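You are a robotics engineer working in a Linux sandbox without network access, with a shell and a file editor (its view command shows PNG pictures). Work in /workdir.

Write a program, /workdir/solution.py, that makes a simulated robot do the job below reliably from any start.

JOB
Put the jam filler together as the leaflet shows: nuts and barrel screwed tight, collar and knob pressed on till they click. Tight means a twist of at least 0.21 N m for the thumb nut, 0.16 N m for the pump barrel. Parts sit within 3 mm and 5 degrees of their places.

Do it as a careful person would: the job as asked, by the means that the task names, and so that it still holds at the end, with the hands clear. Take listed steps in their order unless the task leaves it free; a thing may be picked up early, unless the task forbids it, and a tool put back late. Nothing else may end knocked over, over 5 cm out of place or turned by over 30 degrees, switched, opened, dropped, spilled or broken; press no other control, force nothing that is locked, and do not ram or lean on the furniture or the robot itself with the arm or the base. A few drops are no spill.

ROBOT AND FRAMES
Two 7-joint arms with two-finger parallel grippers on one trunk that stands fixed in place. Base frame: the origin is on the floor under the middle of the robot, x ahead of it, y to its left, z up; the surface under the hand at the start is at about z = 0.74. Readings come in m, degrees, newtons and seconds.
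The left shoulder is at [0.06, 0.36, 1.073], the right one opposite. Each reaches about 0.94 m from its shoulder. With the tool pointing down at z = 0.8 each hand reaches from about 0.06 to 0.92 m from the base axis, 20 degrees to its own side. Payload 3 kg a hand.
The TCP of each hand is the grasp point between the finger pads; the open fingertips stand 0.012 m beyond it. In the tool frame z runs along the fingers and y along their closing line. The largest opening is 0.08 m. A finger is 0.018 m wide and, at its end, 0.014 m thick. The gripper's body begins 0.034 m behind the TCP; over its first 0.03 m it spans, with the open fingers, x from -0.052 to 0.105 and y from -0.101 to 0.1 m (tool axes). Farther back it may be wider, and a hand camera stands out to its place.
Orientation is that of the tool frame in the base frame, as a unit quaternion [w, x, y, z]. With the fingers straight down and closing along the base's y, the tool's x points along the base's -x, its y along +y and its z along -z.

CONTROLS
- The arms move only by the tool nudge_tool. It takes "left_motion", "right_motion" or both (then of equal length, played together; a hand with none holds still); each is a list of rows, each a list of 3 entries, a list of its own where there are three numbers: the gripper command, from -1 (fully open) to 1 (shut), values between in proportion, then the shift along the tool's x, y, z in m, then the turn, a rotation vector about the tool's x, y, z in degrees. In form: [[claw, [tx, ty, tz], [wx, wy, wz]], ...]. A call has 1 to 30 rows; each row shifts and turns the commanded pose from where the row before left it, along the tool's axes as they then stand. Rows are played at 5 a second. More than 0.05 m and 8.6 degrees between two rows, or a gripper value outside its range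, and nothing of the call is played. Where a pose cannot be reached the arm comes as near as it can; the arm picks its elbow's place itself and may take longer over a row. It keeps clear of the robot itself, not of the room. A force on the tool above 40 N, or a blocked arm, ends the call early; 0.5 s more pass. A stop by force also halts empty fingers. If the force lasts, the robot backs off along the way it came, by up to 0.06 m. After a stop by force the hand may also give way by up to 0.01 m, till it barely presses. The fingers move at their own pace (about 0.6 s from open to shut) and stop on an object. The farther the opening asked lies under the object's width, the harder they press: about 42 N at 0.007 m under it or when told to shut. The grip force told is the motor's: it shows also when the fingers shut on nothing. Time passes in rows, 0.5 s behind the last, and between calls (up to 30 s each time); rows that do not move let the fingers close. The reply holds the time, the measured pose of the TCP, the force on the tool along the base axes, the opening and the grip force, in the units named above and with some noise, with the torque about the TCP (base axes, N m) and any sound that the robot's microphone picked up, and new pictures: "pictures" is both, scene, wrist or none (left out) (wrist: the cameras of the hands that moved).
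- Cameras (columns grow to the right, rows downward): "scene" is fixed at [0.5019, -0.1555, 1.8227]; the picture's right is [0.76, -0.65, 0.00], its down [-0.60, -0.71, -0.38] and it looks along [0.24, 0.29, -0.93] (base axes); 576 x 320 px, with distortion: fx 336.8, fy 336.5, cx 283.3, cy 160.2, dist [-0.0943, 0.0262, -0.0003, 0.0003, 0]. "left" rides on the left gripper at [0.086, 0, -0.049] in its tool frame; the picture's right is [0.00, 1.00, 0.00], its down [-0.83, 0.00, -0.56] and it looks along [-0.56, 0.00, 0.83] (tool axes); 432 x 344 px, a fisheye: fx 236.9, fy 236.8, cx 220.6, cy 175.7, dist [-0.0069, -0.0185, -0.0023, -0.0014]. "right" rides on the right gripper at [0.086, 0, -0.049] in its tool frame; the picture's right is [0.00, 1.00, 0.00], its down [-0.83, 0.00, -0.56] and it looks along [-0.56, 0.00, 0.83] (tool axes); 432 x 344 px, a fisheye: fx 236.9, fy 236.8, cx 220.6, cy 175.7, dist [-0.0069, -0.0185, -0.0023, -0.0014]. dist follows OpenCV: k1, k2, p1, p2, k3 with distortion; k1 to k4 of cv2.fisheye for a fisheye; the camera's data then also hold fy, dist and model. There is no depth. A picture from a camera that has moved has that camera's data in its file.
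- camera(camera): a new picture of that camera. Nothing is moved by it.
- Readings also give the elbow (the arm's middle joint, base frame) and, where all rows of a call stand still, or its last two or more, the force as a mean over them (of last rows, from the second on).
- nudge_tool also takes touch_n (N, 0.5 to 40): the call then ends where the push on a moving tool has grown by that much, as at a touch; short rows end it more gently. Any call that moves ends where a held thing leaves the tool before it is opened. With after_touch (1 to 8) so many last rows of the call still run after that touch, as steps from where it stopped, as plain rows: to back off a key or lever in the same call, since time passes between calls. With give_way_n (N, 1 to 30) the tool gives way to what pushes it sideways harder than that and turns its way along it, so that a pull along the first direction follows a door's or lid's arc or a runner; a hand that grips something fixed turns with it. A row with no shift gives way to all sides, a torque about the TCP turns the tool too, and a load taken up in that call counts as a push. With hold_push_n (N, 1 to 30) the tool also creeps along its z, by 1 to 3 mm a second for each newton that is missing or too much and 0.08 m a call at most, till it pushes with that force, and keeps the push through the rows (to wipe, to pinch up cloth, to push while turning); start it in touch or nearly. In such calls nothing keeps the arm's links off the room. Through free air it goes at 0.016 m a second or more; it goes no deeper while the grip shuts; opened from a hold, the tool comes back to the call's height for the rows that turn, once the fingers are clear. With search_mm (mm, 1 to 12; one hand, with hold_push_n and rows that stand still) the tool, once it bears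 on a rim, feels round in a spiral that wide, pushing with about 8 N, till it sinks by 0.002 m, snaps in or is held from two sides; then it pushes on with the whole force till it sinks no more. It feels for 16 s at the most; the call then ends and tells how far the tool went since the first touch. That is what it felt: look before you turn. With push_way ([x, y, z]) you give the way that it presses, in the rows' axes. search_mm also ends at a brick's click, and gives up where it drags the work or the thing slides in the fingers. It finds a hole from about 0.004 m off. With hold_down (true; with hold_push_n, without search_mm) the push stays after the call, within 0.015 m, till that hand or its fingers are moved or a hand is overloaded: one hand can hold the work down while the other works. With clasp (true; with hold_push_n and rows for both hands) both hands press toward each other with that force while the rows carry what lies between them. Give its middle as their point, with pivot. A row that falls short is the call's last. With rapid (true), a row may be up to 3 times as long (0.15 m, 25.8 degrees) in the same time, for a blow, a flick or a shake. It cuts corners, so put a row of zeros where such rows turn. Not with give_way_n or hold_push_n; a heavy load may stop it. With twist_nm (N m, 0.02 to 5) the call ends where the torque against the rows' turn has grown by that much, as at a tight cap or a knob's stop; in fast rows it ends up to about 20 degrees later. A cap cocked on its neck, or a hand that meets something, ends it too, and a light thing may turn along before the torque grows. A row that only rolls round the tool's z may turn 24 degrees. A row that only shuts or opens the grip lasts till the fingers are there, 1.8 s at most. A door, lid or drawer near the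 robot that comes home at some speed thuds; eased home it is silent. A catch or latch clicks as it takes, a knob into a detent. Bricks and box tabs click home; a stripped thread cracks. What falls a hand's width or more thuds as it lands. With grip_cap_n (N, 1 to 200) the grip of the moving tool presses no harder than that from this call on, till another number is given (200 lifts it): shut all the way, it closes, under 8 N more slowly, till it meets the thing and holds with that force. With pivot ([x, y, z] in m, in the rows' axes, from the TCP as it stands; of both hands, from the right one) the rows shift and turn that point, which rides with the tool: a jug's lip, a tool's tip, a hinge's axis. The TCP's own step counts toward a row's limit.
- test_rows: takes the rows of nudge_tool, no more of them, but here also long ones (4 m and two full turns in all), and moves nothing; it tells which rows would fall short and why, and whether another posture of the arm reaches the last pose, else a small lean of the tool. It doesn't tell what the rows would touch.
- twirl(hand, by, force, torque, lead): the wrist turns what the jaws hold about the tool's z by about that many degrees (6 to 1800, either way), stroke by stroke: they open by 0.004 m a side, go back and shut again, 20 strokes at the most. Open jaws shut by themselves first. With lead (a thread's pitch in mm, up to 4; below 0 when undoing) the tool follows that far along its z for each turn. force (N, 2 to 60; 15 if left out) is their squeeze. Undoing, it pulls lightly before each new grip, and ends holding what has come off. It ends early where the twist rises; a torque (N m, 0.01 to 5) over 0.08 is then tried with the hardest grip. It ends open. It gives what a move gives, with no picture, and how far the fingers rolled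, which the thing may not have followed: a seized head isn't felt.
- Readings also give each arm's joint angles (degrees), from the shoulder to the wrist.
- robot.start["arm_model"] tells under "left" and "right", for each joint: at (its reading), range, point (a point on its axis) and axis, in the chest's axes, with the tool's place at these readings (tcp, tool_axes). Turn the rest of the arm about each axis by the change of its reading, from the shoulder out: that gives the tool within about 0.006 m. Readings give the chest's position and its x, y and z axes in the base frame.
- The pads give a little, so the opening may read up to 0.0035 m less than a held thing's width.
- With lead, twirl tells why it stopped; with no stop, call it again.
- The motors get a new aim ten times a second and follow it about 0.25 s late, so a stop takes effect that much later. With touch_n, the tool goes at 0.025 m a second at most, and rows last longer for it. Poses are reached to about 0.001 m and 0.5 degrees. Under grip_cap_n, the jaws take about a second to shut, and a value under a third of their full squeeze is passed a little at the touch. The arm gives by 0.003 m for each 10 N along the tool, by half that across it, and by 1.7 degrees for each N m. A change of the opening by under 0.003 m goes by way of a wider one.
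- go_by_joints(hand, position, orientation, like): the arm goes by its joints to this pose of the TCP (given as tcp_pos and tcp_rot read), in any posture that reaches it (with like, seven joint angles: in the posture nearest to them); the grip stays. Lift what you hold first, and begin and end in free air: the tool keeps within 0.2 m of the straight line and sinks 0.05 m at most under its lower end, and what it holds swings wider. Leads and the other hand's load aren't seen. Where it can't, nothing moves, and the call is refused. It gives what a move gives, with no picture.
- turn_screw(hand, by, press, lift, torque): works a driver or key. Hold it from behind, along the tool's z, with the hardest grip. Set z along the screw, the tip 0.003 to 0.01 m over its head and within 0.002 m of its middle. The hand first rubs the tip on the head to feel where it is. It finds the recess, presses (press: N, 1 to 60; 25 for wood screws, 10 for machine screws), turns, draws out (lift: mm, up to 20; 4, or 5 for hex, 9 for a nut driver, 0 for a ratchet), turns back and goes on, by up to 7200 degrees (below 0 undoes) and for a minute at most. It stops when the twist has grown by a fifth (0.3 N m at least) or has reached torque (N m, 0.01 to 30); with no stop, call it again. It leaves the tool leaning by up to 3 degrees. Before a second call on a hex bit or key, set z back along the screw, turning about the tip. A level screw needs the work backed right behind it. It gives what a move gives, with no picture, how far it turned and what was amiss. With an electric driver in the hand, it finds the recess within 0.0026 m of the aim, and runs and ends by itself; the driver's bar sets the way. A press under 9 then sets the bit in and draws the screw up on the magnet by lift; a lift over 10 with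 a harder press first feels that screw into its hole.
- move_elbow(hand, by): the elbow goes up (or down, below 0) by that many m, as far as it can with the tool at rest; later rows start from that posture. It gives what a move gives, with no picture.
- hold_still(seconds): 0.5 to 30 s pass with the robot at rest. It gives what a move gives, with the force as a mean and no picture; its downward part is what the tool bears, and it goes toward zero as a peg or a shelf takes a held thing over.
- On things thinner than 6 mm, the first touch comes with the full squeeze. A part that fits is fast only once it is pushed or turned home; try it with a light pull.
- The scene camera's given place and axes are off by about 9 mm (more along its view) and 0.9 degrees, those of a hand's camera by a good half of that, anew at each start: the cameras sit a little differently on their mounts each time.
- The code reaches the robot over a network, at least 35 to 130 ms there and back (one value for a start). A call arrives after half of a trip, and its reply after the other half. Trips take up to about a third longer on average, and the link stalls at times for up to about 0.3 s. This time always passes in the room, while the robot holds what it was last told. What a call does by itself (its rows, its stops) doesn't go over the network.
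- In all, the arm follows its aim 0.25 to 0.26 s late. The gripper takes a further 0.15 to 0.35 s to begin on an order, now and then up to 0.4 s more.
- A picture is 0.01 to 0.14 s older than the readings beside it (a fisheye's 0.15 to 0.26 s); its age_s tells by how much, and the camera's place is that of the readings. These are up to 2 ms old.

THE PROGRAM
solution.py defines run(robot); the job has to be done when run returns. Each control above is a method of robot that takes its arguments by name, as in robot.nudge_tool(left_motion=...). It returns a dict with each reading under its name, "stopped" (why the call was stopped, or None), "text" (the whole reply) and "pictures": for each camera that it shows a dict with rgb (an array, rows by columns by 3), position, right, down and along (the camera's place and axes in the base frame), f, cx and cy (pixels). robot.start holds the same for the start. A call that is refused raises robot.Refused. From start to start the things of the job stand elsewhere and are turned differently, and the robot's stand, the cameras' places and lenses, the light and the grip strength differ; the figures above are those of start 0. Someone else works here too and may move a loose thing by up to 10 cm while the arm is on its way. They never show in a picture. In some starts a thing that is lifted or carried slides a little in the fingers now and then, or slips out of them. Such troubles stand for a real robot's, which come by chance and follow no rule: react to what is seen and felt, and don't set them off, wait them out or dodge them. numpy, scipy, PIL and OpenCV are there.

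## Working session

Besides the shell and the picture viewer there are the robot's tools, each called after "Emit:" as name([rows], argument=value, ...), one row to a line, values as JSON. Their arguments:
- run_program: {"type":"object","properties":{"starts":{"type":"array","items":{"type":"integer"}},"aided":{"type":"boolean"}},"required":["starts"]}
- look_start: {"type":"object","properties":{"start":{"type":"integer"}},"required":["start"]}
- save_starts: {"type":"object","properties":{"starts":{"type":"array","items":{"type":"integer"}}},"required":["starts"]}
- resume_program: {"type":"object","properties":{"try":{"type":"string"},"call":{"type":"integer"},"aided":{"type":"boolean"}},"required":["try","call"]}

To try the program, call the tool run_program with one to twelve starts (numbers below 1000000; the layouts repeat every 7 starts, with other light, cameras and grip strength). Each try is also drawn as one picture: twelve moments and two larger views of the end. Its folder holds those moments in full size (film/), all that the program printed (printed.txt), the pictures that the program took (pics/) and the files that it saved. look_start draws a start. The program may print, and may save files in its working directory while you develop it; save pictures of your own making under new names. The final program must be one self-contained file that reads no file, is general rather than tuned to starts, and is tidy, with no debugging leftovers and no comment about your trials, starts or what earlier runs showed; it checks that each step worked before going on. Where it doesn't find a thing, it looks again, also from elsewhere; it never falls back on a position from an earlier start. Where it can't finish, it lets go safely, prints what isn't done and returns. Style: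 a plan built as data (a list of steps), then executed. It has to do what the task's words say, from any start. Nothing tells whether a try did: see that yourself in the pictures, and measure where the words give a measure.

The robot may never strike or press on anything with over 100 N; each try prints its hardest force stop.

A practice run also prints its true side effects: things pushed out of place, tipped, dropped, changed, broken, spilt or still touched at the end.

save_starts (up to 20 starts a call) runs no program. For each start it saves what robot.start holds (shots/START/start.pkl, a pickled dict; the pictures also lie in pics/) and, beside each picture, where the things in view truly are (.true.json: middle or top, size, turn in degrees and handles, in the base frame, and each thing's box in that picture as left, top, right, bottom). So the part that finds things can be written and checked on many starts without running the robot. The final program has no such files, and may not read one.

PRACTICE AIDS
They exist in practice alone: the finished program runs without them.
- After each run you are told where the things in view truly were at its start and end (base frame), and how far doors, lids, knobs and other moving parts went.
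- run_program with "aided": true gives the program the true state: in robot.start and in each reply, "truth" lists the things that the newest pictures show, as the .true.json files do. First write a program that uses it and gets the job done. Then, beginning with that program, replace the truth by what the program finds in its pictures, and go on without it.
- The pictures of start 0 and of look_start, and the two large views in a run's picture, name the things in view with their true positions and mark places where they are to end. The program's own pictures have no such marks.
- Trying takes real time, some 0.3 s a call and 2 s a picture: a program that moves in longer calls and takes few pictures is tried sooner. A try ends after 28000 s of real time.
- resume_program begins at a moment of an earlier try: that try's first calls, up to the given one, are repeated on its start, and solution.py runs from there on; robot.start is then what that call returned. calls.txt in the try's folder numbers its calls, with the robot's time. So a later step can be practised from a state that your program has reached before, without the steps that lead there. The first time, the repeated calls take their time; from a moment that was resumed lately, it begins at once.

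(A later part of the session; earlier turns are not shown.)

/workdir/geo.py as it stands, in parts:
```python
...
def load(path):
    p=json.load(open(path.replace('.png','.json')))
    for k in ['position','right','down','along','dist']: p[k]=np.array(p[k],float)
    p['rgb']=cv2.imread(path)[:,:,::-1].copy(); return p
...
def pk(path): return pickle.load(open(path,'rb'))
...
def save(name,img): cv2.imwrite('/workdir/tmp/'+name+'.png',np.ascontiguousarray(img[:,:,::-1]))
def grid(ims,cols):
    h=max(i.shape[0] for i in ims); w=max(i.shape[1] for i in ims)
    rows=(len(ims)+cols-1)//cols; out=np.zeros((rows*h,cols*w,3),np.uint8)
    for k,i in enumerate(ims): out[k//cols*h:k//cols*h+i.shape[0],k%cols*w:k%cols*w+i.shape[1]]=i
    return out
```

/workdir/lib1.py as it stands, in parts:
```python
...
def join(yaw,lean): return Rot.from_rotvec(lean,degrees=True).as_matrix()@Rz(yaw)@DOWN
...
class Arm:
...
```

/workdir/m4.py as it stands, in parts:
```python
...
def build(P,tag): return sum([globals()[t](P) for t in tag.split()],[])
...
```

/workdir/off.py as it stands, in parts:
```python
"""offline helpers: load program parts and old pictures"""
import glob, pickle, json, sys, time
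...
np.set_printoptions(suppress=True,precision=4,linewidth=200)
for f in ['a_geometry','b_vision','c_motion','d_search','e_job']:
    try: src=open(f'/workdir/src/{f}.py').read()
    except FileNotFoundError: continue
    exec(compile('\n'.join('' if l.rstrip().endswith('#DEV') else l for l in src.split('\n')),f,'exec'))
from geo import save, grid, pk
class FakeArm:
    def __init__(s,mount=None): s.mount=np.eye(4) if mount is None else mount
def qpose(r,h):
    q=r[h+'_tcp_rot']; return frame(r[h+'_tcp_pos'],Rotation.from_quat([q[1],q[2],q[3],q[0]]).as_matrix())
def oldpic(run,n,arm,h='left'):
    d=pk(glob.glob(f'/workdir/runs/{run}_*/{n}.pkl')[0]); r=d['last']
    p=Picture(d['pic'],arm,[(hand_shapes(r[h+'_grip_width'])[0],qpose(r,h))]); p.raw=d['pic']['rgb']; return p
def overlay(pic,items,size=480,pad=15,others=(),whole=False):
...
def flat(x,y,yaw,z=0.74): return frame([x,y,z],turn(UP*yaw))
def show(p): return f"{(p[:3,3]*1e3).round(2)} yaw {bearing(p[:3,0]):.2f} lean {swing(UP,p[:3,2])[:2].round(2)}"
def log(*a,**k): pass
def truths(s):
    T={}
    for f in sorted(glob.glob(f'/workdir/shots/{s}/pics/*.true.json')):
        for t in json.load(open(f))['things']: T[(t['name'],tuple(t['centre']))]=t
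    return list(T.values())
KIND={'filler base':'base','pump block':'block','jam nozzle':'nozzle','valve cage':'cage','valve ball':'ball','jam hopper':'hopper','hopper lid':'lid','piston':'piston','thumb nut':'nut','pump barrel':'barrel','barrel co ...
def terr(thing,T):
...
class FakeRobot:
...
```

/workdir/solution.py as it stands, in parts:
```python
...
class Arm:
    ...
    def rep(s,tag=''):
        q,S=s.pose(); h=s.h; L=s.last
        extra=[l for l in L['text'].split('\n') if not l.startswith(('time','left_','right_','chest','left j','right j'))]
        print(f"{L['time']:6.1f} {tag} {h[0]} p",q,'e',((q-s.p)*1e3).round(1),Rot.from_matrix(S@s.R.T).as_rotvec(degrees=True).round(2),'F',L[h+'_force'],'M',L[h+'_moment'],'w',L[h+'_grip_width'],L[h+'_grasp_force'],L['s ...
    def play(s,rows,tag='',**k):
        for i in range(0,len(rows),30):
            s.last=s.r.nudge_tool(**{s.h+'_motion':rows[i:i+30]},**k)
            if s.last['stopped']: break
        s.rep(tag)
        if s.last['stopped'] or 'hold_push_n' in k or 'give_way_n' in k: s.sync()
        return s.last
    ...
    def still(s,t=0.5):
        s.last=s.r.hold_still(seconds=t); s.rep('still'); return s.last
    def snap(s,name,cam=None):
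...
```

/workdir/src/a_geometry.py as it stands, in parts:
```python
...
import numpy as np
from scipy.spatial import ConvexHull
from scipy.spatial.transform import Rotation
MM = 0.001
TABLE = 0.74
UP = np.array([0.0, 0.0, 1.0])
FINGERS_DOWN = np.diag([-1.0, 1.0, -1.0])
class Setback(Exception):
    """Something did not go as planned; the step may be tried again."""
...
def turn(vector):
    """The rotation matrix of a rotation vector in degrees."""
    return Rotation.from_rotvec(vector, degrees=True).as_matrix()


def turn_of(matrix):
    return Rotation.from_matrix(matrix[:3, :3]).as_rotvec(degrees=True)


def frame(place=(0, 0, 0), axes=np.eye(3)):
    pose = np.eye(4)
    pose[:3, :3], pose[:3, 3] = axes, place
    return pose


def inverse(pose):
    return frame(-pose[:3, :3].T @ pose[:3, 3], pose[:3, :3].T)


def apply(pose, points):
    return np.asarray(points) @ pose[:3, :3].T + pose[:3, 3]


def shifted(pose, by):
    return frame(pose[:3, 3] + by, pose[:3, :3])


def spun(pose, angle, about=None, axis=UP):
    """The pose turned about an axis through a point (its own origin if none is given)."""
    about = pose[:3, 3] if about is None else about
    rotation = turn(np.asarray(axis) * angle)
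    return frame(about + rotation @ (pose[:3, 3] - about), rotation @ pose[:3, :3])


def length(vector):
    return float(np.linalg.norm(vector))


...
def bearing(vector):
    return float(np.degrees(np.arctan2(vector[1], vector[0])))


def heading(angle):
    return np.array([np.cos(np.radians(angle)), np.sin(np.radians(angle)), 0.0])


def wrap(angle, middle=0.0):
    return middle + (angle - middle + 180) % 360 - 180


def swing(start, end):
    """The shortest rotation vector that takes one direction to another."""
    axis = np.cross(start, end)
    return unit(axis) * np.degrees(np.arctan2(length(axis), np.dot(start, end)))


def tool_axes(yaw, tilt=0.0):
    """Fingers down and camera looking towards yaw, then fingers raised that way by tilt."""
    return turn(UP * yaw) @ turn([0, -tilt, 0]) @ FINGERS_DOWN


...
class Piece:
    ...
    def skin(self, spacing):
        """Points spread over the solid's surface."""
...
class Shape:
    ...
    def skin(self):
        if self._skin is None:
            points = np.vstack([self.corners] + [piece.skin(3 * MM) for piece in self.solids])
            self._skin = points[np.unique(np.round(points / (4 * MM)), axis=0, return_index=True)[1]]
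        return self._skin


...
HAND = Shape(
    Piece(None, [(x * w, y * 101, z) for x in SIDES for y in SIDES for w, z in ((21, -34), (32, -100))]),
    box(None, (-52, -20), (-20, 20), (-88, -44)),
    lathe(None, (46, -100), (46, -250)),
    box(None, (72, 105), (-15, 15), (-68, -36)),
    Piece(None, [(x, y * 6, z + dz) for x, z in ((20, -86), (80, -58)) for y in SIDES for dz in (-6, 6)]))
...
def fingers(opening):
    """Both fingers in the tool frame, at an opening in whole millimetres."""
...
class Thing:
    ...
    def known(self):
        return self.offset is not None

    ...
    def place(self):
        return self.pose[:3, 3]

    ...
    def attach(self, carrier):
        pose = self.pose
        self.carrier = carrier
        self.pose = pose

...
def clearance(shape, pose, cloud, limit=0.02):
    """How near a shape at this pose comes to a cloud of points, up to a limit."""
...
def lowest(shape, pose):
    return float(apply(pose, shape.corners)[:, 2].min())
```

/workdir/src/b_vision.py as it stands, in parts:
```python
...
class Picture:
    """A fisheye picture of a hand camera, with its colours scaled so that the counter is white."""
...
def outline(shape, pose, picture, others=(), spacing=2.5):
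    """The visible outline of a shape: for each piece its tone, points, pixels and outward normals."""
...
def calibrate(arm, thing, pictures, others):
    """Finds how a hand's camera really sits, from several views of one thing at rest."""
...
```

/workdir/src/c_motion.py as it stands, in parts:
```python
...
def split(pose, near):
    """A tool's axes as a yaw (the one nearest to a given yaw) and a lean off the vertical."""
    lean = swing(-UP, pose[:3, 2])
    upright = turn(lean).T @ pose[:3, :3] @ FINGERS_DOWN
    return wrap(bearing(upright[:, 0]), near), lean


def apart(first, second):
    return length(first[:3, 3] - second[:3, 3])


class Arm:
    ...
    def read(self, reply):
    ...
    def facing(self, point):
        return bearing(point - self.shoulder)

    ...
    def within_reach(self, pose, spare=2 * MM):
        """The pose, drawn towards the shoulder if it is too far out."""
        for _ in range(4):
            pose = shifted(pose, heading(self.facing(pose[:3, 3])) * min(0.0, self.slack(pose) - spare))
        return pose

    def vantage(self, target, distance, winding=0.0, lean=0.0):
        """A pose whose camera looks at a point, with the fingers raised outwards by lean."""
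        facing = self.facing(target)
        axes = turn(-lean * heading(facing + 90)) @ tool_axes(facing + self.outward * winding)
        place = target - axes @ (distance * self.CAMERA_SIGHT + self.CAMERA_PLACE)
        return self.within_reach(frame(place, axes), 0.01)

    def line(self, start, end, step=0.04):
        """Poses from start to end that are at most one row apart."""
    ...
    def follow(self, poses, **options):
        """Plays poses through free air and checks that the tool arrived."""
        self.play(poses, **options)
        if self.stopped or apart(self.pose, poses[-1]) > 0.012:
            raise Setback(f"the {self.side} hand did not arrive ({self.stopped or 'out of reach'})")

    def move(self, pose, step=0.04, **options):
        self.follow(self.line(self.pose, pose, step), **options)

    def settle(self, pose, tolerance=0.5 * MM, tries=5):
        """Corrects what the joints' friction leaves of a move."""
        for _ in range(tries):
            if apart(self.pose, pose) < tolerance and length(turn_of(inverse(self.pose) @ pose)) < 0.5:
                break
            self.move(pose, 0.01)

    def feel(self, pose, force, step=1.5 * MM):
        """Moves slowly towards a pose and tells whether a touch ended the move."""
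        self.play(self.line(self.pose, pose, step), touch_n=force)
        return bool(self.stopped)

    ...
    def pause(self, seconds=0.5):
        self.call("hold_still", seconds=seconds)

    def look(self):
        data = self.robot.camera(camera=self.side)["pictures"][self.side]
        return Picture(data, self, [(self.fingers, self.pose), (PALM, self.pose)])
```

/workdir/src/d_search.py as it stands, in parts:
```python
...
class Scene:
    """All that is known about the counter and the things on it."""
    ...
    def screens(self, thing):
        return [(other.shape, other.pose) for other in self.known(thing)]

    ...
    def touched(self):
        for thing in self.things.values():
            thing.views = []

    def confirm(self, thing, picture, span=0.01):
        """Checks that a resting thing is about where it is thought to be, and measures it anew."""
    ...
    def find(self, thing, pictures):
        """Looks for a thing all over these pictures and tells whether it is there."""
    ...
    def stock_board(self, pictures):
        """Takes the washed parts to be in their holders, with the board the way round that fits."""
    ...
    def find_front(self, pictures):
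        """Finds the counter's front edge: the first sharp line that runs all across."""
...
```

```bash
cd /workdir && python3 - <<'E'
s=open('off.py').read()
s=s.replace("for f in ['a_geometry','b_vision','c_motion','d_search','e_job']:","def log(*a,**k): pass\ndef trace(*a,**k): pass\nfor f in ['a_geometry','b_vision','c_motion','d_search','e_handling','f_job']:")
s=s.replace("""compile('\\n'.join('' if l.rstrip().endswith('#DEV') else l for l in src.split('\\n')),f,'exec')""","compile(src,f'/workdir/src/{f}.py','exec')")
s=s.replace("def log(*a,**k): pass\ndef truths","def truths")
open('off.py','w').write(s)
E
cat > src/e_handling.py <<'E'


# ---------------------------------------------------------------- handling things

@dataclass(frozen=True)
class Grip:
    """Where the pads' middle goes on a thing, its width there and the play of the open fingers (mm)."""
    point: tuple
    width: float
    play: float = 9
    spins: tuple = (0,)
    pitches: tuple = tuple(range(-140, 141, 10))
    asides: tuple = (0,)

    @property
    def opening(self):
        return round(self.width + 2 * self.play)

    def holds(self):
        """The tool poses, in the thing's frame, that make this grip."""
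        for spin, pitch, aside in product(self.spins, self.pitches, self.asides):
            axes = tool_axes(spin, pitch)
            yield frame((self.point + axes @ (0, aside, -3)) * MM, axes)


ALL_ROUND = tuple(range(0, 360, 15))
GRIPS = {
    "block": Grip((0, 0, 19), 48, 11, spins=(0, 180), pitches=(0,)),
    "nut": Grip((0, 0, 12), 28),
    "nozzle": Grip((0, 0, 31), 18.4, 7),
    "barrel": Grip((0, 0, 60), 27.8),
    "piston": Grip((0, 0, 98), 7.9),
    "collar": Grip((0, 0, 13), 36.8),
    "knob": Grip((0, 0, 23), 37),
    "cage": Grip((0, 0, 29), 27.4),
    "ball": Grip((0, 0, 11), 18, 6),
    "hopper": Grip((0, 0, 88), 3.2, 8, pitches=(0,), asides=(-46.4, 46.4)),
    "lid": Grip((0, 0, 27), 23),
}
NEVER = -np.inf


def first(pair):
    return pair[0]


def spins_of(thing):
    return (0,) if thing.kind in ("base", "block") else ALL_ROUND


class Worker:
    """Both arms at work on the scene."""

    def __init__(self, robot):
        self.arms = self.left, self.right = Arm(robot, "left"), Arm(robot, "right")
        self.scene = Scene()

    # ------------------------------------------------------------ getting about

    def travel(self, arm, goal):
        """Goes up, across and down to a pose, no higher than what lies between calls for."""
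        for other in self.arms:
            if other is not arm and apart(other.pose, other.rest) > 0.03:
                other.follow(self.route(other, other.rest))
        arm.follow(self.route(arm, goal))

    def route(self, arm, goal):
        cloud = self.scene.cloud(arm.load)
        shapes = [(HAND, np.eye(4)), (arm.fingers, np.eye(4))]
        shapes += [(arm.load.shape, arm.load.offset)] if arm.load else []
        floor = TABLE + (0.045 if arm.load or apart(arm.pose, goal) < 0.08 else 0.1)

        def room(pose):
            return min(min(clearance(shape, pose @ offset, cloud), lowest(shape, pose @ offset) - floor + 0.012)
                       for shape, offset in shapes)

        heights = arm.pose[2, 3], goal[2, 3]
        for height in np.r_[0, np.arange(min(heights), 1.16, 0.012)]:
            over_start = shifted(arm.pose, UP * max(0, height - heights[0]))
            over_goal = shifted(goal, UP * max(0, height - heights[1]))
            across = [over_start] + arm.line(over_start, over_goal, 0.015)
            if all(room(arm.within_reach(pose)) >= 0.012 for pose in across):
                legs = (arm.pose, over_start, 0.025), (over_start, over_goal, 0.04), (over_goal, goal, 0.025)
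                return [arm.within_reach(pose, MM) for start, end, step in legs for pose in arm.line(start, end, step)]
        raise Setback("there is no clear way for the hand")

    def view(self, arm, target, distance, winding=0.0, lean=0.0):
        self.travel(arm, arm.vantage(target, distance, winding, lean))
        return arm.look()

    # ------------------------------------------------------------ choosing a hold

    @staticmethod
    def ease(arm, tool, opening, cloud, own):
        """How much room and reach a hand has on coming down to a pose; NEVER if too little."""
        lean, winding = length(swing(-UP, tool[:3, 2])), arm.winding(tool)
        slack = min(arm.slack(tool), arm.slack(shifted(tool, 0.04 * UP)))
        if lean > 52 or abs(tool[2, 1]) > 0.12 or not -180 < winding < 95 or slack < 2 * MM:
            return NEVER
        body, tips = lowest(HAND, tool) - TABLE, lowest(fingers(opening), tool) - TABLE
        for rise in (0, 0.015, 0.03, 0.05, 0.08):
            pose = shifted(tool, rise * UP)
            body = min(body, clearance(HAND, pose, cloud), clearance(HAND, pose, own))
            tips = min(tips, clearance(fingers(opening), pose, cloud))
            if body < 3 * MM or tips < 0.5 * MM:
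                return NEVER
        return (min(body, 0.015) + min(tips, 0.004) + min(slack, 0.012) / 2) / MM - 0.1 * lean - 0.015 * abs(winding)

    def easiest(self, arm, thing, pose, hold, opening, cloud):
        """The ease and pose of the best way to have this hold on a thing at a pose."""
        own = apply(pose, thing.shape.skin)
        tools = [pose @ frame(axes=turn(UP * spin)) @ hold for spin in spins_of(thing)]
        return max(((self.ease(arm, tool, opening, cloud, own), tool) for tool in tools), key=first)

    def choose(self, thing, goal, grip, arms):
        """The arm and hold that serve best both where a thing is and where it is to go."""
        cloud = self.scene.cloud(thing)
        for arm in arms:
            best, choice = NEVER, None
            for hold in grip.holds():
                ease, tool = self.easiest(arm, thing, thing.pose, hold, grip.opening, cloud)
                if ease > NEVER:
                    ease += self.easiest(arm, thing, goal, hold, grip.opening - 6, cloud)[0]
                if ease > best:
                    best, choice = ease, inverse(thing.pose) @ tool
            if choice is not None:
                trace("choose", thing.name, arm.side, best, split(thing.pose @ choice, 0))  #DEV
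                return arm, choice
        return None, None

    # ------------------------------------------------------------ taking and leaving

    def check(self, arm, thing):
        """Looks at a thing again; if it has gone, finds it anew and has the step start over."""
        if not self.scene.confirm(thing, arm.look()):
            raise Setback(f"the {thing.name} is not where it was")

    def seize(self, arm, thing, grip, hold):
        """Comes down over a thing, looking twice on the way, and shuts the fingers on it."""
        arm.claw = 1 - grip.opening * MM / 0.04
        self.travel(arm, shifted(thing.pose @ hold, 0.045 * UP))
        self.check(arm, thing)
        arm.settle(shifted(thing.pose @ hold, 0.035 * UP), 2 * MM)
        if arm.feel(thing.pose @ hold, 4, 4 * MM):
            raise Setback(f"the fingers met something on their way to the {thing.name}")
        self.check(arm, thing)
        arm.settle(thing.pose @ hold)
        arm.grip(0)
        if not -4.5 < arm.opening / MM - grip.width < 2:
            raise Setback(f"the fingers missed the {thing.name}")

    def pick(self, arm, thing, grip, hold):
        self.seize(arm, thing, grip, hold)
        error = apply(inverse(thing.pose @ hold), arm.pose[:3, 3])
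        thing.carrier, thing.offset = arm, frame(-error * (1, 0, 1)) @ inverse(hold)
        arm.load, thing.views = thing, []

    def examine(self, arm, picture):
        """Measures how the load sits in the fingers."""
        thing = arm.load
        pose, quality = fit(thing.shape, thing.pose, [picture], (1, 0.3, 0.5, 0.3, 1.5, 0.3), arm.pose)
        log("held", thing, pose, quality, picture)  #DEV
        thing.pose = pose

    def let_go(self, arm, play=6 * MM):
        """Opens the fingers and lifts them off."""
        arm.grip(arm.opening + 2 * play)
        if arm.load:
            arm.load.attach(None)
            arm.load = None
        arm.move(arm.within_reach(shifted(arm.pose, 0.04 * UP), MM), 0.012)

    def tool_for(self, arm, goal):
        """The best tool pose that has the load at a goal."""
        thing = arm.load
        opening = round(arm.opening / MM) + 12
        ease, tool = self.easiest(arm, thing, goal, inverse(thing.offset), opening, self.scene.cloud(thing))
        if ease == NEVER:
            raise Setback(f"the {thing.name} cannot be brought to its place as it is held")
        return tool

    def fetch(self, thing, goal, arms):
        grip = GRIPS[thing.kind]
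        arm, hold = self.choose(thing, goal, grip, arms)
        if arm is None:
            raise Setback(f"no hand can take the {thing.name} to its place")
        self.pick(arm, thing, grip, hold)
        return arm

    def set_down(self, arm, goal):
        """Stands the load on the counter."""
        thing, tool = arm.load, self.tool_for(arm, goal)
        self.travel(arm, shifted(tool, 0.012 * UP))
        self.examine(arm, arm.look())
        tool = shifted(tool, UP * (TABLE - lowest(thing.shape, tool @ thing.offset)))
        arm.feel(shifted(tool, -1.5 * MM * UP), 2)
        self.let_go(arm)
        thing.pose = frame(np.r_[thing.place[:2], TABLE])

    # ------------------------------------------------------------ making room

    def free_spot(self, thing, near, reserved, arms):
        """A bare place on the counter, near a point and off a reserved cloud, that these arms reach."""
        taken = np.vstack([self.scene.cloud(thing), reserved])[:, :2]
        radius = float(np.abs(thing.shape.corners[:, :2]).max())
        spread = self.scene.cloud()[:, 1]
        spots = np.array([(x, y, TABLE) for x in np.arange(self.scene.front + radius + 0.035, 0.9, 0.01)
                          for y in np.arange(spread.min() - 0.03, spread.max() + 0.03, 0.01)])
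        room = cKDTree(taken).query(spots[:, :2])[0] - radius
        cost = np.linalg.norm(spots - near, axis=1) - 6 * np.minimum(room, 0.05)
        for spot in spots[np.argsort(cost)][room[np.argsort(cost)] > 0.025]:
            if all(arm.slack(frame(spot + 0.02 * UP, FINGERS_DOWN)) > 0.015 for arm in arms):
                return frame(spot)
        raise Setback(f"there is no room to put the {thing.name} aside")

    def clear_away(self, swept, reserved):
        """Puts aside the small things that lie in a swept cloud."""
        for thing in self.scene.known():
            if thing.name in LOOSE[3:] and not thing.fitted and clearance(thing.shape, thing.pose, swept) < 0.012:
                spot = self.free_spot(thing, thing.place, np.vstack([swept, reserved]), [self.left])
                trace("aside", thing.name, thing.place, spot[:3, 3])  #DEV
                self.set_down(self.fetch(thing, spot, self.arms), spot)

    def drag(self, thing, grip, by, result):
        """Slides a thing along the counter by a handle."""
        arm, hold = self.choose(thing, shifted(thing.pose, by), grip, [self.left])
        if arm is None:
            raise Setback(f"the {thing.name} is out of reach")
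        handle = apply(thing.pose, np.array(grip.point) * MM)
        self.seize(arm, thing, grip, hold)
        arm.move(shifted(arm.pose, handle + by - apply(thing.pose, np.array(grip.point) * MM)), 0.008)
        self.let_go(arm, 0.01)
        thing.pose, thing.views = result, []
        if not self.scene.find(thing, [self.view(arm, thing.middle, 0.24)]):
            raise Setback(f"the {thing.name} is not where it was drawn to")
E
sed -i 's/from scipy.spatial import ConvexHull/from scipy.spatial import ConvexHull, cKDTree/' src/a_geometry.py
cat > o3.py <<'E'
from off import *
import off
def world(s):
    R=FakeRobot(s); W=Worker(R); sc=W.scene; T=truths(s); sc.front=0.543
    g=lambda k:[t for t in T if KIND.get(t['name'])==k]
    for n in LOOSE:
        k=sc[n].kind; t=g(k)[1 if n=='right nut' else 0]; p=flat(*t['centre'][:2],t['yaw'])
        if k=='block': p=p@frame((0,0.009,0))
        sc[n].pose=p
    for n,h in RACK.items(): sc[n].pose=sc['board'].pose@h
    return W
SEATS=[('block','base',frame((0,.025,.0392))),('left nut','block',frame((-.082,0,.032))),('right nut','block',frame((.082,0,.032))),
 ('left nozzle','block',frame((-.045,-.0245,.0158),FORWARDS)),('right nozzle','block',frame((.045,-.0245,.0158),FORWARDS)),
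 ('barrel','block',frame((.036,0,.016))),('piston','barrel',frame((0,0,.003))),('collar','barrel',frame((0,0,.068))),('knob','piston',frame((0,0,.1))),
 ('cage','block',frame((-.036,0,.018))),('ball','cage',frame((0,0,.037))),('hopper','block',frame((-.036,0,.032))),('lid','hopper',frame((0,0,.092)))]
if __name__=='__main__':
  last={}
  def tr(tag,*a):
    if tag=='choose': last['s']=f"{a[1][0]}{a[2]:.0f}/y{a[3][0]:.0f}t{length(a[3][1]):.0f}"
  off.trace=tr
  x,y,yaw=map(float,sys.argv[1:4])
  for s in range(7):
    W=world(s); sc=W.scene; out=[]; t0=time.time()
    sc['base'].pose=flat(x,y,yaw); out.append('gap%.0f'%(1e3*clearance(sc['base'].shape,sc['base'].pose,apply(sc['board'].pose,sc['board'].shape.skin),0.1)))
    for n in ('collar','left nut','right nut'): sc[n].pose=flat(0.6,0.55+0.07*len(n)%0.2,0)
    for n,on,off_ in SEATS:
        th=sc[n]; goal=sc[on].pose@off_
        if n=='barrel':
            last['s']='NO'; W.choose(sc['hopper'],flat(.63,-.3,0),GRIPS['hopper'],[W.right]); out.append('hop:'+last['s']); sc['hopper'].pose=flat(.63,-.3,0)
        if n in RACK or n in('cage','knob','collar','lid'):
            last['s']='NO'; W.choose(th,goal,GRIPS[th.kind],[W.right,W.left] if n in RACK else W.arms); out.append(n[-6:]+':'+last['s'])
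        th.pose=goal
    print(s,round(time.time()-t0),' '.join(out),flush=True)
E
(python3 o3.py 0.67 0.17 -70 > tmp/1.txt &  python3 o3.py 0.66 0.16 -85 > tmp/2.txt; wait); cat tmp/1.txt tmp/2.txt
```

```text
0 22 gap90 nozzle:r45/y1t0 nozzle:r45/y1t10 hop:r50/y1t0 barrel:r46/y31t20 piston:r46/y16t20 collar:l35/y15t10 knob:l50/y-41t0 cage:l47/y15t10 ball:NO hopper:r45/y0t0 lid:l50/y11t0
0 23 gap82 nozzle:r45/y1t0 nozzle:r45/y1t10 hop:r50/y1t0 barrel:r46/y31t20 piston:r46/y16t20 collar:l35/y15t10 knob:l50/y-41t0 cage:l47/y15t10 ball:NO hopper:r47/y0t0 lid:l50/y11t0Traceback (most recent call last):
  File "/workdir/o3.py", line 23, in <module>
    W=world(s); sc=W.scene; out=[]; t0=time.time()
  File "/workdir/o3.py", line 7, in world
    k=sc[n].kind; t=g(k)[1 if n=='right nut' else 0]; p=flat(*t['centre'][:2],t['yaw'])
                    ~~~~^^^^^^^^^^^^^^^^^^^^^^^^^^^^
IndexError: list index out of range
Traceback (most recent call last):
  File "/workdir/o3.py", line 23, in <module>
    W=world(s); sc=W.scene; out=[]; t0=time.time()
  File "/workdir/o3.py", line 7, in world
    k=sc[n].kind; t=g(k)[1 if n=='right nut' else 0]; p=flat(*t['centre'][:2],t['yaw'])
                    ~~~~^^^^^^^^^^^^^^^^^^^^^^^^^^^^
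IndexError: list index out of range
```

```bash
cd /workdir && python3 - <<'E'
s=open('off.py').read()
s=s.replace("for f in sorted(glob.glob(f'/workdir/shots/{s}/pics/*.true.json')):","for f in sorted(glob.glob(f'/workdir/shots/{s%7}/pics/*.true.json')+glob.glob(f'/workdir/shots/{s%7+7}/pics/*.true.json')):")
open('off.py','w').write(s)
s=open('o3.py').read()
s=s.replace("t=g(k)[1 if n=='right nut' else 0]","t=(g(k) or [{'centre':[.7,.6],'yaw':0}])[-1 if n=='right nut' else 0]").replace("frame((0,0,.037))","frame((0,0,.040))")
open('o3.py','w').write(s)
E
(python3 o3.py 0.67 0.17 -70 > tmp/1.txt &  python3 o3.py 0.66 0.16 -85 > tmp/2.txt; wait); cat tmp/1.txt; echo; cat tmp/2.txt
```

```text
0 23 gap90 nozzle:r45/y1t0 nozzle:r45/y1t10 hop:r50/y1t0 barrel:r46/y31t20 piston:r46/y16t20 collar:l35/y15t10 knob:l50/y-41t0 cage:l47/y15t10 ball:r38/y61t30 hopper:r45/y0t0 lid:l50/y11t0
1 26 gap100 nozzle:NO nozzle:l39/y90t10 hop:NO barrel:l50/y30t0 piston:l50/y30t0 collar:NO knob:l50/y-35t0 cage:l47/y11t10 ball:l47/y15t10 hopper:r45/y0t0 lid:l50/y13t0
2 20 gap61 nozzle:r47/y-1t10 nozzle:r42/y-1t10 hop:r49/y-31t0 barrel:r44/y29t30 piston:r44/y14t30 collar:l35/y15t10 knob:l50/y-30t0 cage:l47/y21t10 ball:r38/y89t30 hopper:r45/y0t0 lid:l50/y10t0
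3 20 gap24 nozzle:r32/y-1t0 nozzle:r45/y-1t10 hop:r50/y-16t0 barrel:r46/y29t20 piston:r44/y29t30 collar:l35/y30t10 knob:l50/y-41t0 cage:l46/y49t10 ball:r38/y89t30 hopper:r45/y0t0 lid:l50/y4t0
4 14 gap100 nozzle:r47/y3t10 nozzle:r45/y3t10 hop:r49/y-42t0 barrel:r44/y33t20 piston:r44/y18t30 collar:l35/y15t10 knob:l50/y-44t0 cage:l47/y9t10 ball:r38/y93t30 hopper:r45/y0t0 lid:l50/y7t0
5 16 gap68 nozzle:r41/y-22t20 nozzle:r45/y-22t10 hop:r50/y23t0 barrel:r44/y8t30 piston:r39/y23t50 collar:l35/y15t10 knob:l50/y-39t0 cage:l47/y12t10 ball:r38/y68t30 hopper:r45/y0t0 lid:l50/y7t0
6 17 gap93 nozzle:r32/y153t30 nozzle:r45/y-27t10 hop:r50/y18t0 barrel:r44/y18t30 piston:r37/y18t50 collar:l35/y15t10 knob:l50/y-41t0 cage:l47/y18t10 ball:r37/y78t30 hopper:r45/y0t0 lid:l50/y1t0

0 26 gap82 nozzle:r45/y1t0 nozzle:r45/y1t10 hop:r50/y1t0 barrel:r46/y31t20 piston:r46/y16t20 collar:l35/y15t10 knob:l50/y-41t0 cage:l47/y15t10 ball:r34/y61t30 hopper:r47/y0t0 lid:l50/y11t0
1 25 gap100 nozzle:NO nozzle:l39/y90t10 hop:NO barrel:l50/y30t0 piston:l50/y30t0 collar:NO knob:l50/y-35t0 cage:l47/y11t10 ball:l47/y15t10 hopper:r47/y0t0 lid:l50/y13t0
2 16 gap45 nozzle:r47/y-1t10 nozzle:r42/y-1t10 hop:r49/y-31t0 barrel:r44/y29t30 piston:r44/y14t30 collar:l35/y15t10 knob:l50/y-30t0 cage:l47/y21t10 ball:r34/y89t30 hopper:r47/y0t0 lid:l50/y10t0
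3 16 gap12 nozzle:r47/y-1t10 nozzle:r45/y-1t10 hop:r50/y-16t0 barrel:r46/y29t20 piston:r44/y29t30 collar:l35/y30t10 knob:l50/y-41t0 cage:l46/y49t10 ball:r34/y89t30 hopper:r47/y0t0 lid:l50/y4t0
4 20 gap90 nozzle:r47/y3t10 nozzle:r45/y3t10 hop:r49/y-42t0 barrel:r44/y33t20 piston:r44/y18t30 collar:l35/y15t10 knob:l50/y-44t0 cage:l47/y9t10 ball:r34/y93t30 hopper:r47/y0t0 lid:l50/y7t0
5 21 gap50 nozzle:r40/y-22t20 nozzle:r44/y-22t10 hop:r50/y23t0 barrel:r44/y8t30 piston:r39/y23t50 collar:l35/y15t10 knob:l50/y-39t0 cage:l47/y12t10 ball:r34/y68t30 hopper:r47/y0t0 lid:l50/y7t0
6 16 gap70 nozzle:r32/y153t30 nozzle:r44/y-27t10 hop:r50/y18t0 barrel:r44/y18t30 piston:r37/y18t50 collar:l35/y15t10 knob:l50/y-41t0 cage:l47/y18t10 ball:r34/y123t40 hopper:r47/y0t0 lid:l50/y1t0
```

```bash
cd /workdir && cat > src/f_job.py <<'E'


# ---------------------------------------------------------------- getting ready

STUDS = [(82 * side, 25, 66) for side in SIDES]
SOCKETS = [(45 * side, -36, 16) for side in SIDES]
CALIBRATION_VIEWS = ((0.23, 0, 0), (0.2, 75, 10), (0.16, -40, 15), (0.2, -95, 10), (0.2, -170, 25))


def calibrate_on_base(worker, arm):
    """Learns how a hand's camera sits from views of the base; returns the pictures."""
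    scene, base = worker.scene, worker.scene["base"]
    pictures = [worker.view(arm, base.middle, *view) for view in CALIBRATION_VIEWS]
    quality = calibrate(arm, base, pictures, scene.screens(base))
    trace("calibrated", arm.side, quality, arm.mount[:3, 3] / MM, turn_of(arm.mount))  #DEV
    if quality < 0.7:
        raise Setback("the views of the base do not agree")
    return pictures


def survey(worker):
    scene, arm = worker.scene, worker.left
    ahead = [np.array([arm.shoulder[0] + 0.72, y, TABLE]) for y in (0.45, 0.17, -0.1)]
    pictures = [worker.view(arm, target, 0.32, 0, 10) for target in ahead]
    if not scene.find(scene["base"], pictures):
        raise Setback("the base is not to be seen")
    calibrate_on_base(worker, arm)
    scene.find_front(pictures)
    for name in LOOSE[1:]:
        if not scene.find(scene[name], pictures):
            raise Setback(f"the {name} is not to be seen")
        if name == "board":
            scene.stock_board(pictures[-1:])


def work_place(scene):
    """Where the base is to stand: near the front, between both arms' reach and clear of the board."""
    board = apply(scene["board"].pose, scene["board"].shape.skin)
    pose = frame((scene.front + 0.13, 0.17, TABLE), turn(-70 * UP))
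    while clearance(scene["base"].shape, pose, board, 0.04) < 0.03:
        pose = shifted(pose, (0, 0.005, 0))
    return pose


def towed(pose, stud, by):
    """The poses that the base passes through when a stud is drawn along and its other end trails."""
    stud = np.array([*stud[:2], 0]) * MM
    tail = -stud * 1.3
    poses = [pose]
    for _ in range(12):
        front, rear = apply(poses[-1], [stud, tail])
        poses.append(spun(shifted(poses[-1], by / 12), wrap(bearing(front + by / 12 - rear) - bearing(front - rear)),
                          front + by / 12))
    return poses


def sweep(shape, poses):
    return np.vstack([apply(pose, shape.skin[::3]) for pose in poses])


def draw_base_in(worker):
    """Draws the base, by one stud and then the other, to where a hand can stand upright over it."""
    scene, base = worker.scene, worker.scene["base"]
    goal = work_place(scene)
    studs = np.array(STUDS) * MM
    heavy = np.vstack([apply(scene[name].pose, scene[name].shape.skin) for name in ("board", "block")])

    def off(pose):
        return np.linalg.norm(apply(pose, studs) - apply(goal, studs), axis=1)

    def cost(path):
        cramped = 0.012 - min(clearance(base.shape, pose, heavy) for pose in path[1:])
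        return off(path[-1]).sum() + 20 * max(0.0, cramped)

    for _ in range(7):
        if off(base.pose).max() < 0.012:
            return
        pulls = [(stud, share * (apply(goal, at) - apply(base.pose, at)) + (0, aside, 0))
                 for stud, at in zip(STUDS, studs) for share in (1, 0.5) for aside in (0, 0.015, 0.03)]
        stud, by = min(pulls, key=lambda pull: cost(towed(base.pose, *pull)))
        path = towed(base.pose, stud, by)
        trace("tow", stud, by, path[-1][:2, 3], bearing(path[-1][:3, 0]))  #DEV
        worker.clear_away(sweep(base.shape, path), work_zone(scene))
        worker.drag(base, Grip(stud, 8, 12, ALL_ROUND, (0, 10, 20, 30)), by, path[-1])
    raise Setback("the base does not come to its place")


def work_zone(scene):
    """The part of the counter that is to stay bare for the base and the hands round it."""
    goal, base = work_place(scene), scene["base"]
    return sweep(base.shape, [base.pose, goal, goal @ frame((0, -0.06, 0))])


def draw_block_in(worker):
    """Draws the block by a socket to where the left hand can lift it upright."""
    scene, block, arm = worker.scene, worker.scene["block"], worker.left
    for _ in range(3):
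        short = 0.012 - arm.slack(frame(block.place + 0.02 * UP, FINGERS_DOWN))
        if short < 4 * MM:
            return
        by = -heading(arm.facing(block.place)) * (short + 5 * MM)
        socket = min(SOCKETS, key=lambda at: length(apply(block.pose, np.array(at) * MM) - arm.shoulder))
        path = [shifted(block.pose, by * share) for share in np.linspace(0, 1.3, 8)]
        worker.clear_away(sweep(block.shape, path), work_zone(scene))
        worker.drag(block, Grip(socket, 19.6, 8, (90,), (0, 10, 20, 30)), by, shifted(block.pose, by))
    raise Setback("the block does not come within reach")


# ---------------------------------------------------------------- the leaflet's steps

@dataclass(frozen=True)
class Seat:
    """Where a part belongs on another (mm), and how far it slides along its own axis to get there."""
    part: str
    on: str
    place: tuple
    travel: float
    lying: bool = False

    def pose(self, scene, short=0.0):
        axes = FORWARDS if self.lying else np.eye(3)
        return scene[self.on].pose @ frame(np.array(self.place) * MM, axes) @ frame(short * MM * UP)


class Fitting:
    """A part in a hand on its way into its seat."""

    def __init__(self, worker, seat, arms):
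        self.worker, self.scene, self.seat = worker, worker.scene, seat
        self.part = self.scene[seat.part]
        self.arm = self.part.carrier or worker.fetch(self.part, seat.pose(self.scene), arms)
        home = seat.pose(self.scene)
        self.spin = inverse(home) @ worker.tool_for(self.arm, home) @ self.part.offset

    def tool(self, short):
        """The tool pose that has the part so many millimetres short of home."""
        return self.seat.pose(self.scene, short) @ self.spin @ inverse(self.part.offset)

    @property
    def error(self):
        """Where the part is, in millimetres, as seen from its seat."""
        return apply(inverse(self.seat.pose(self.scene)), self.part.place) / MM

    def present(self):
        arm, block = self.arm, self.scene["block" if self.scene["block"].fitted else "base"]
        self.worker.travel(arm, self.tool(self.seat.travel + 12))
        picture = arm.look()
        self.worker.examine(arm, picture)
        if not self.scene.confirm(block, picture):
            raise Setback(f"the {block.name} is not where it was")
        arm.settle(self.tool(self.seat.travel + 3))

    def finish(self):
        self.worker.let_go(self.arm)
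        self.part.pose = self.seat.pose(self.scene)
        self.part.attach(self.scene[self.seat.on])
        self.part.fitted = True
        self.scene.touched()


def slide_in(worker, seat):
    fitting = Fitting(worker, seat, worker.arms)
    fitting.present()
    mark(worker, "presented")  #DEV
    fitting.arm.feel(fitting.tool(-3), 6)
    trace("error", fitting.error)  #DEV
    if fitting.error[2] > 3:
        raise Stop()
    fitting.finish()


def present_only(worker, seat):
    fitting = Fitting(worker, seat, worker.arms)
    fitting.present()
    mark(worker, "presented")  #DEV
    raise Stop()


class Stop(Exception):
    pass


PLAN = [
    ("find the parts", survey),
    ("draw the base within reach", draw_base_in),
    ("calibrate the right camera", lambda worker: calibrate_on_base(worker, worker.right)),
    ("draw the block within reach", draw_block_in),
    ("block onto the studs", slide_in, Seat("block", "base", (0, 25, 39.2), 50)),
    ("left thumb nut", present_only, Seat("left nut", "block", (-82, 0, 31.8), 18)),
]


def run(robot):
    robot = Logged(robot)  #DEV
    worker = Worker(robot)
    for number, (title, action, *details) in enumerate(PLAN):
        if not begin(worker, number, title):  #DEV
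            continue  #DEV
        action(worker, *details)
E
cat > src/z_dev.py <<'E'


# ---------------------------------------------------------------- development aids
import pickle, base64, time, traceback
np.set_printoptions(suppress=True, precision=4, linewidth=250)
KIND = {'filler base':'base','pump block':'block','jam nozzle':'nozzle','valve cage':'cage','valve ball':'ball','jam hopper':'hopper','hopper lid':'lid','piston':'piston','thumb nut':'nut','pump barrel':'barrel','barrel collar':'collar','pump knob':'knob','draining board':'board'}
DEV = {'calls': 0, 'time': 0.0, 'truth': [], 'pics': 0, 'worker': None, 'step': 0, 'shots': []}
def trace(*a):
    with open('log.txt', 'a') as f:
        print(f"{DEV['time']:6.1f}", *[round(x, 3) if isinstance(x, float) else x for x in a], file=f)
def show(p): return f"{(p[:3,3]*1e3).round(1)} yaw {bearing(p[:3,0]):.1f} lean {swing(UP,p[:3,2])[:2].round(1)}"
def log(tag, thing, pose, quality, picture):
    mid = apply(pose, thing.shape.middle)
    c = [t for t in DEV['truth'] if KIND.get(t['name']) == thing.kind]
    e = ''
    if c:
        t = min(c, key=lambda t: length(t['centre'] - mid)); e = f"err {((mid - t['centre'])*1e3).round(1)} tyaw {t['yaw']} ttilt {t['tilt']}"
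    d = ((pose[:3,3]-thing.place)*1e3).round(1) if thing.known else ''
    if tag != 'moved' and (tag != 'found' or quality > 0.4):
        trace('  ', tag, thing.name, f"q {quality:.2f} pic {getattr(picture,'number',None)}", show(pose), 'd', d, e)
def state_of(w):
    cname = lambda c: None if c is None else getattr(c, 'name', None) or c.side
    return {'things': {n: (cname(t.carrier), None if t.offset is None else t.offset.tolist(), t.fitted) for n, t in w.scene.things.items()},
            'arms': {a.side: (a.mount.tolist(), a.claw, cname(a.load)) for a in w.arms}, 'front': w.scene.front, 'step': DEV['step'], 'calls': DEV['calls']}
def restore(w, s):
    by = {**w.scene.things, 'left': w.left, 'right': w.right, None: None}
    for n, (c, o, f) in s['things'].items():
        t = w.scene[n]; t.carrier, t.offset, t.fitted = by[c], None if o is None else np.array(o), f
    for a in w.arms:
        m, a.claw, l = s['arms'][a.side]; a.mount, a.load = np.array(m), by[l]
    w.scene.front = s['front']; DEV['calls'] = s['calls']; DEV['step'] = s['step']
def mark(w, name):
    if not DEV.get('fresh'): w.left.pause()
    open(f"state_{DEV['step']}{name and '_'+name}.txt", 'w').write(repr(state_of(w)))
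    trace('MARK', DEV['step'], name, 'call', DEV['calls'])
def begin(w, number, title):
    if DEV['worker'] is None:
        DEV['worker'] = w
        if STATE: restore(w, STATE)
        if 'experiment' in globals():
            experiment(w); raise Stop()
    if number < DEV['step']: return False
    if number > LAST: raise Stop()
    DEV['step'] = number
    trace('=====', number, title); mark(w, '')
    return True
_look = Arm.look
def look(self):
    p = _look(self); p.number = DEV['pics']; DEV['pics'] += 1
    w = DEV['worker']
    pickle.dump({'side': self.side, 'pose': self.pose, 'opening': self.opening, 'state': state_of(w), 'data': {**DEV['data'], 'rgb': cv2.imencode('.png', DEV['data']['rgb'])[1]}, 'truth': DEV['truth']}, open(f'p{p.number}.pkl', 'wb'))
    return p
Arm.look = look
class Logged:
    def __init__(s, robot): s.r = robot; s.start = robot.start; s.Refused = robot.Refused
    def __getattr__(s, name):
        def call(**k):
            r = getattr(s.r, name)(**k); DEV['calls'] += 1
            if r.get('truth'): DEV['truth'] = r['truth']
            if name == 'camera':
                DEV['data'] = r['pictures'][k['camera']]; return r
            if name == 'test_rows': return r
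            DEV['time'] = r['time']
            h = k.get('hand') or ('right' if 'right_motion' in k else 'left')
            if name == 'hold_still': h = DEV.get('hand', h)
            DEV['hand'] = h
            rows = k.get(h + '_motion', [])
            opts = {a: np.round(b, 2).tolist() for a, b in k.items() if 'motion' not in a and a != 'hand'}
            extra = [l for l in r['text'].split('\n') if l.strip() and not l.startswith(('time', 'left_', 'right_', 'chest'))]
            q = r[h + '_tcp_rot']; y, l = split(frame(axes=Rotation.from_quat([q[1], q[2], q[3], q[0]]).as_matrix()), 0)
            trace(f"#{DEV['calls']}", h[0], name if name != 'nudge_tool' else len(rows), opts or '', (np.array(r[h + '_tcp_pos']) * 1e3).round(1), f"y{y:.1f} t{length(l):.1f}", 'F', *r[h + '_force'], 'M', *r[h + '_moment'], 'w', round(r[h + '_grip_width'] * 1e3, 1), r[h + '_grasp_force'], *extra)
            return r
        return call
_run = run
def run(robot):
    t0 = time.time()
    try: _run(robot)
    except Stop: print('stop')
    except Exception:
        trace(traceback.format_exc()); print(traceback.format_exc()[-600:])
    print('step', DEV['step'], 'time', DEV['time'], 'pics', DEV['pics'], 'real', round(time.time() - t0))
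E
cat > build.py <<'E'
"""build.py final | dev [--state file] [--last n] [--exp file]"""
import sys,glob,argparse
a=argparse.ArgumentParser(); a.add_argument('mode'); a.add_argument('--state'); a.add_argument('--last',type=int,default=99); a.add_argument('--exp'); a=a.parse_args()
src=''.join(open(f).read() for f in sorted(glob.glob('/workdir/src/[a-y]_*.py')))
if a.mode=='final':
    src='\n'.join(l for l in src.split('\n') if not l.rstrip().endswith('#DEV'))
else:
    src+=open('/workdir/src/z_dev.py').read()
    st=open(a.state).read() if a.state else 'None'
    src+=f"\nSTATE = {st}\nLAST = {a.last}\n"
    if a.state: print('resume at call',eval(st)['calls'])
    if a.exp: src+=open(a.exp).read()
compile(src,'solution.py','exec'); open('/workdir/solution.py','w').write(src)
E
cat >> off.py <<'E'
def rundir(run,start=None): return sorted(glob.glob(f"/workdir/runs/{int(run):03d}_start{'*' if start is None else start}"))[0]
def shot(d,n):
    """picture n of a try, with the worker as it was then"""
    s=pk(f'{d}/p{n}.pkl'); W=Worker(FakeRobot(0)); st=s['state']
    by={**W.scene.things,'left':W.left,'right':W.right,None:None}
    for k,(c,o,f) in st['things'].items():
        t=W.scene[k]; t.carrier,t.offset,t.fitted=by[c],None if o is None else np.array(o),f
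    for a in W.arms:
        m,a.claw,l=st['arms'][a.side]; a.mount,a.load=np.array(m),by[l]
    W.scene.front=st['front']
    arm=by[s['side']]; arm.pose,arm.opening=s['pose'],s['opening']
    data={**s['data'],'rgb':cv2.imdecode(s['data']['rgb'],1)}
    p=Picture(data,arm,[(arm.fingers,arm.pose),(PALM,arm.pose)]); p.raw=data['rgb']; p.truth=s['truth']; p.W=W
    return p
def sheet(d,ns,name='a',cols=4,lines=True,k=1.0):
    ims=[]
    for n in ns:
        p=shot(d,n); sc=p.W.scene; im=cv2.resize(np.ascontiguousarray(p.raw[::-1,::-1]),None,fx=k,fy=k,interpolation=cv2.INTER_CUBIC)
        if lines:
            for t in sc.known():
                for _,X,px,_n in outline(t.shape,t.pose,p,sc.screens(t),4):
                    for q in (np.array([431,343])-px+.5)*k-.5: cv2.circle(im,tuple((q*16).astype(int)),8,(0,255,255),-1,cv2.LINE_AA,4)
        cv2.putText(im,str(n),(4,16),0,0.6,(255,255,0),2); ims.append(im)
    save(name,grid(ims,cols))
E
python3 build.py dev && python3 -c "import solution"
```

```text
(no output)
```

Emit:
run_program(starts=[5], aided=true)

```text
start 5: the program ran to its end; ended at 10 s after 8 calls; force stops 0; side effects: none; picture: runs/008_start5/film.png
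truly, at the start (base frame, m): filler base middle [0.832, 0.165, 0.784], turned -93.0 degrees; pump block middle [0.916, 0.458, 0.756], turned -89.0 degrees; jam nozzle middle [0.824, -0.04, 0.762], turned -112.0 degrees; jam nozzle middle [0.798, -0.104, 0.762], turned -112.0 degrees; valve cage middle [0.647, 0.508, 0.758], turned -123.0 degrees; valve ball middle [0.757, -0.185, 0.759], turned -112.0 degrees; jam hopper middle [0.847, -0.216, 0.796], turned -112.0 degrees; hopper lid middle [0.663, 0.402, 0.757], turned -98.0 degrees; piston middle [0.921, -0.074, 0.802], turned -112.0 degrees; thumb nut middle [0.691, 0.272, 0.747], turned -70.0 degrees; thumb nut middle [0.804, 0.485, 0.747], turned -97.0 degrees; pump barrel middle [0.897, -0.134, 0.783], turned -112.0 degrees; barrel collar middle [0.648, 0.027, 0.748], turned -77.0 degrees; pump knob middle [0.625, -0.101, 0.755], turned -114.0 degrees; draining board middle [0.836, -0.136, 0.752], turned -112.0 degrees
truly, at the end (base frame, m): filler base middle [0.832, 0.165, 0.784], turned -93.0 degrees; pump block middle [0.916, 0.458, 0.756], turned -89.0 degrees; jam nozzle middle [0.824, -0.04, 0.762], turned -112.0 degrees; jam nozzle middle [0.798, -0.104, 0.762], turned -112.0 degrees; valve cage middle [0.647, 0.508, 0.758], turned -123.0 degrees; valve ball middle [0.757, -0.185, 0.759], turned -112.0 degrees; jam hopper middle [0.847, -0.216, 0.796], turned -112.0 degrees; hopper lid middle [0.663, 0.402, 0.757], turned -98.0 degrees; piston middle [0.921, -0.074, 0.802], turned -112.0 degrees; thumb nut middle [0.691, 0.272, 0.747], turned -70.0 degrees; thumb nut middle [0.804, 0.485, 0.747], turned -97.0 degrees; pump barrel middle [0.897, -0.134, 0.783], turned -112.0 degrees; barrel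 collar middle [0.648, 0.027, 0.748], turned -77.0 degrees; pump knob middle [0.625, -0.101, 0.755], turned -114.0 degrees; draining board middle [0.836, -0.136, 0.752], turned -112.0 degrees
Traceback (most recent call last):
  File "solution.py", line 1367, in run
    try: _run(robot)
         ~~~~^^^^^^^
  File "solution.py", line 1290, in run
    action(worker, *details)
    ~~~~~~^^^^^^^^^^^^^^^^^^
  File "solution.py", line 1117, in survey
    raise Setback("the base is not to be seen")
<run_path>.Setback: the base is not to be seen

step 0 time 9.9 pics 3 real 15
```

```bash
cd /workdir && cat runs/008_start5/log.txt | head -30; python3 -c "
from off import *
sheet(rundir(8),[0,1,2],cols=3)"
```

```text
   0.0 ===== 0 find the parts
   1.3 #1 l hold_still {'seconds': 0.5} [ 599.6  357.3 1096.4] y0.0 t0.0 F -0.7 -0.4 0.4 M 0.0 -0.01 -0.02 w 80.2 0.0
   1.3 MARK 0  call 1
   3.2 #2 r 7  [ 439.4 -388.9 1042.8] y0.0 t0.1 F -0.4 0.1 0.5 M -0.01 0.02 -0.01 w 80.0 0.1 right joints allow a turn about the tool's z of: [170.0, -250.0]
   5.2 #3 l 7  [650.7 433.4 937.2] y7.1 t10.0 F 0.1 -0.5 -0.5 M 0.0 -0.02 0.01 w 80.2 0.0 left joints allow a turn about the tool's z of: [250.0, -160.0]
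   7.6 #5 l 8  [655.1 204.3 933.1] y-14.9 t9.9 F -0.3 -0.6 0.6 M -0.01 0.01 0.0 w 80.2 0.1 left joints allow a turn about the tool's z of: [240.0, -160.0]
   9.9 #7 l 8  [674.3 -31.7 941.1] y-32.3 t10.2 F 0.2 -0.5 0.1 M -0.01 -0.02 -0.01 w 80.2 0.0 left joints allow a turn about the tool's z of: [240.0, -140.0]
   9.9    found base q 0.45 pic 0 [826.6 176.7 740. ] yaw -93.3 lean [0. 0.] d  err [-5.4 11.7  1.8] tyaw -93.0 ttilt 0
   9.9    found base q 0.45 pic 1 [826.7 176.7 740. ] yaw -93.4 lean [0. 0.] d  err [-5.3 11.7  1.8] tyaw -93.0 ttilt 0
   9.9    found base q 0.46 pic 2 [825.9 163.8 740. ] yaw -93.4 lean [0. 0.] d  err [-6.1 -1.2  1.8] tyaw -93.0 ttilt 0
   9.9 Traceback (most recent call last):
  File "solution.py", line 1367, in run
    try: _run(robot)
         ~~~~^^^^^^^
  File "solution.py", line 1290, in run
    action(worker, *details)
    ~~~~~~^^^^^^^^^^^^^^^^^^
  File "solution.py", line 1117, in survey
    raise Setback("the base is not to be seen")
<run_path>.Setback: the base is not to be seen
```

View /workdir/tmp/a.png

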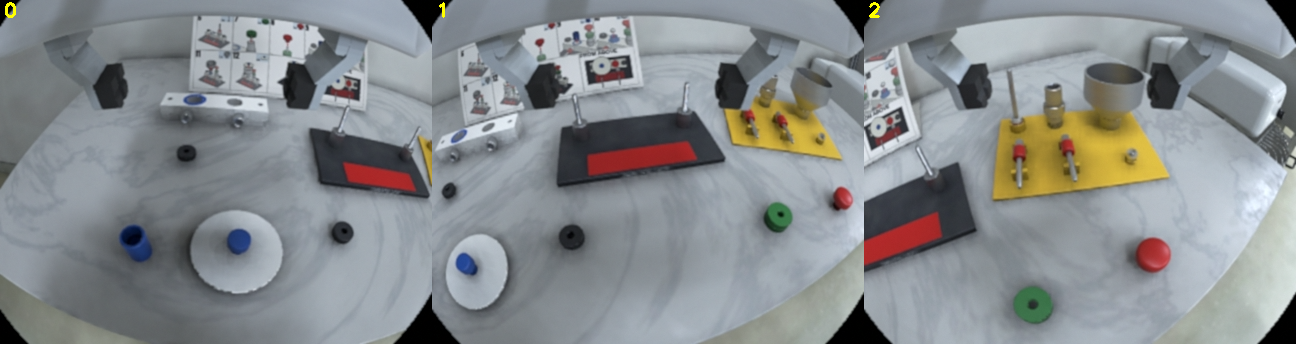

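```bash
cd /workdir && python3 - <<'E'
s=open('src/f_job.py').read()
old=s[s.index('def survey('):s.index('def work_place(')]
new='''def survey(worker):
    scene, arm = worker.scene, worker.left
    ahead = [np.array([arm.shoulder[0] + 0.74, y, TABLE]) for y in (0.45, -0.1, 0.17)]
    pictures = [worker.view(arm, target, 0.36) for target in ahead]
    if not any(scene.find(scene["base"], [picture]) for picture in pictures[::-1]):
        raise Setback("the base is not to be seen")
    pictures += calibrate_on_base(worker, arm)
    scene.find_front(pictures)
    trace("front", scene.front)  #DEV
    for name in LOOSE[1:]:
        if not scene.find(scene[name], pictures):
            raise Setback(f"the {name} is not to be seen")
        if name == "board":
            scene.stock_board(pictures[1:3])


'''
s=s.replace(old,new); open('src/f_job.py','w').write(s)
s=open('src/z_dev.py').read()
s=s.replace("not l.startswith(('time', 'left_', 'right_', 'chest'))","not l.startswith(('time', 'left_', 'right_', 'chest', 'left joints', 'right joints'))")
open('src/z_dev.py','w').write(s)
E
python3 build.py dev
```

```text
(no output)
```

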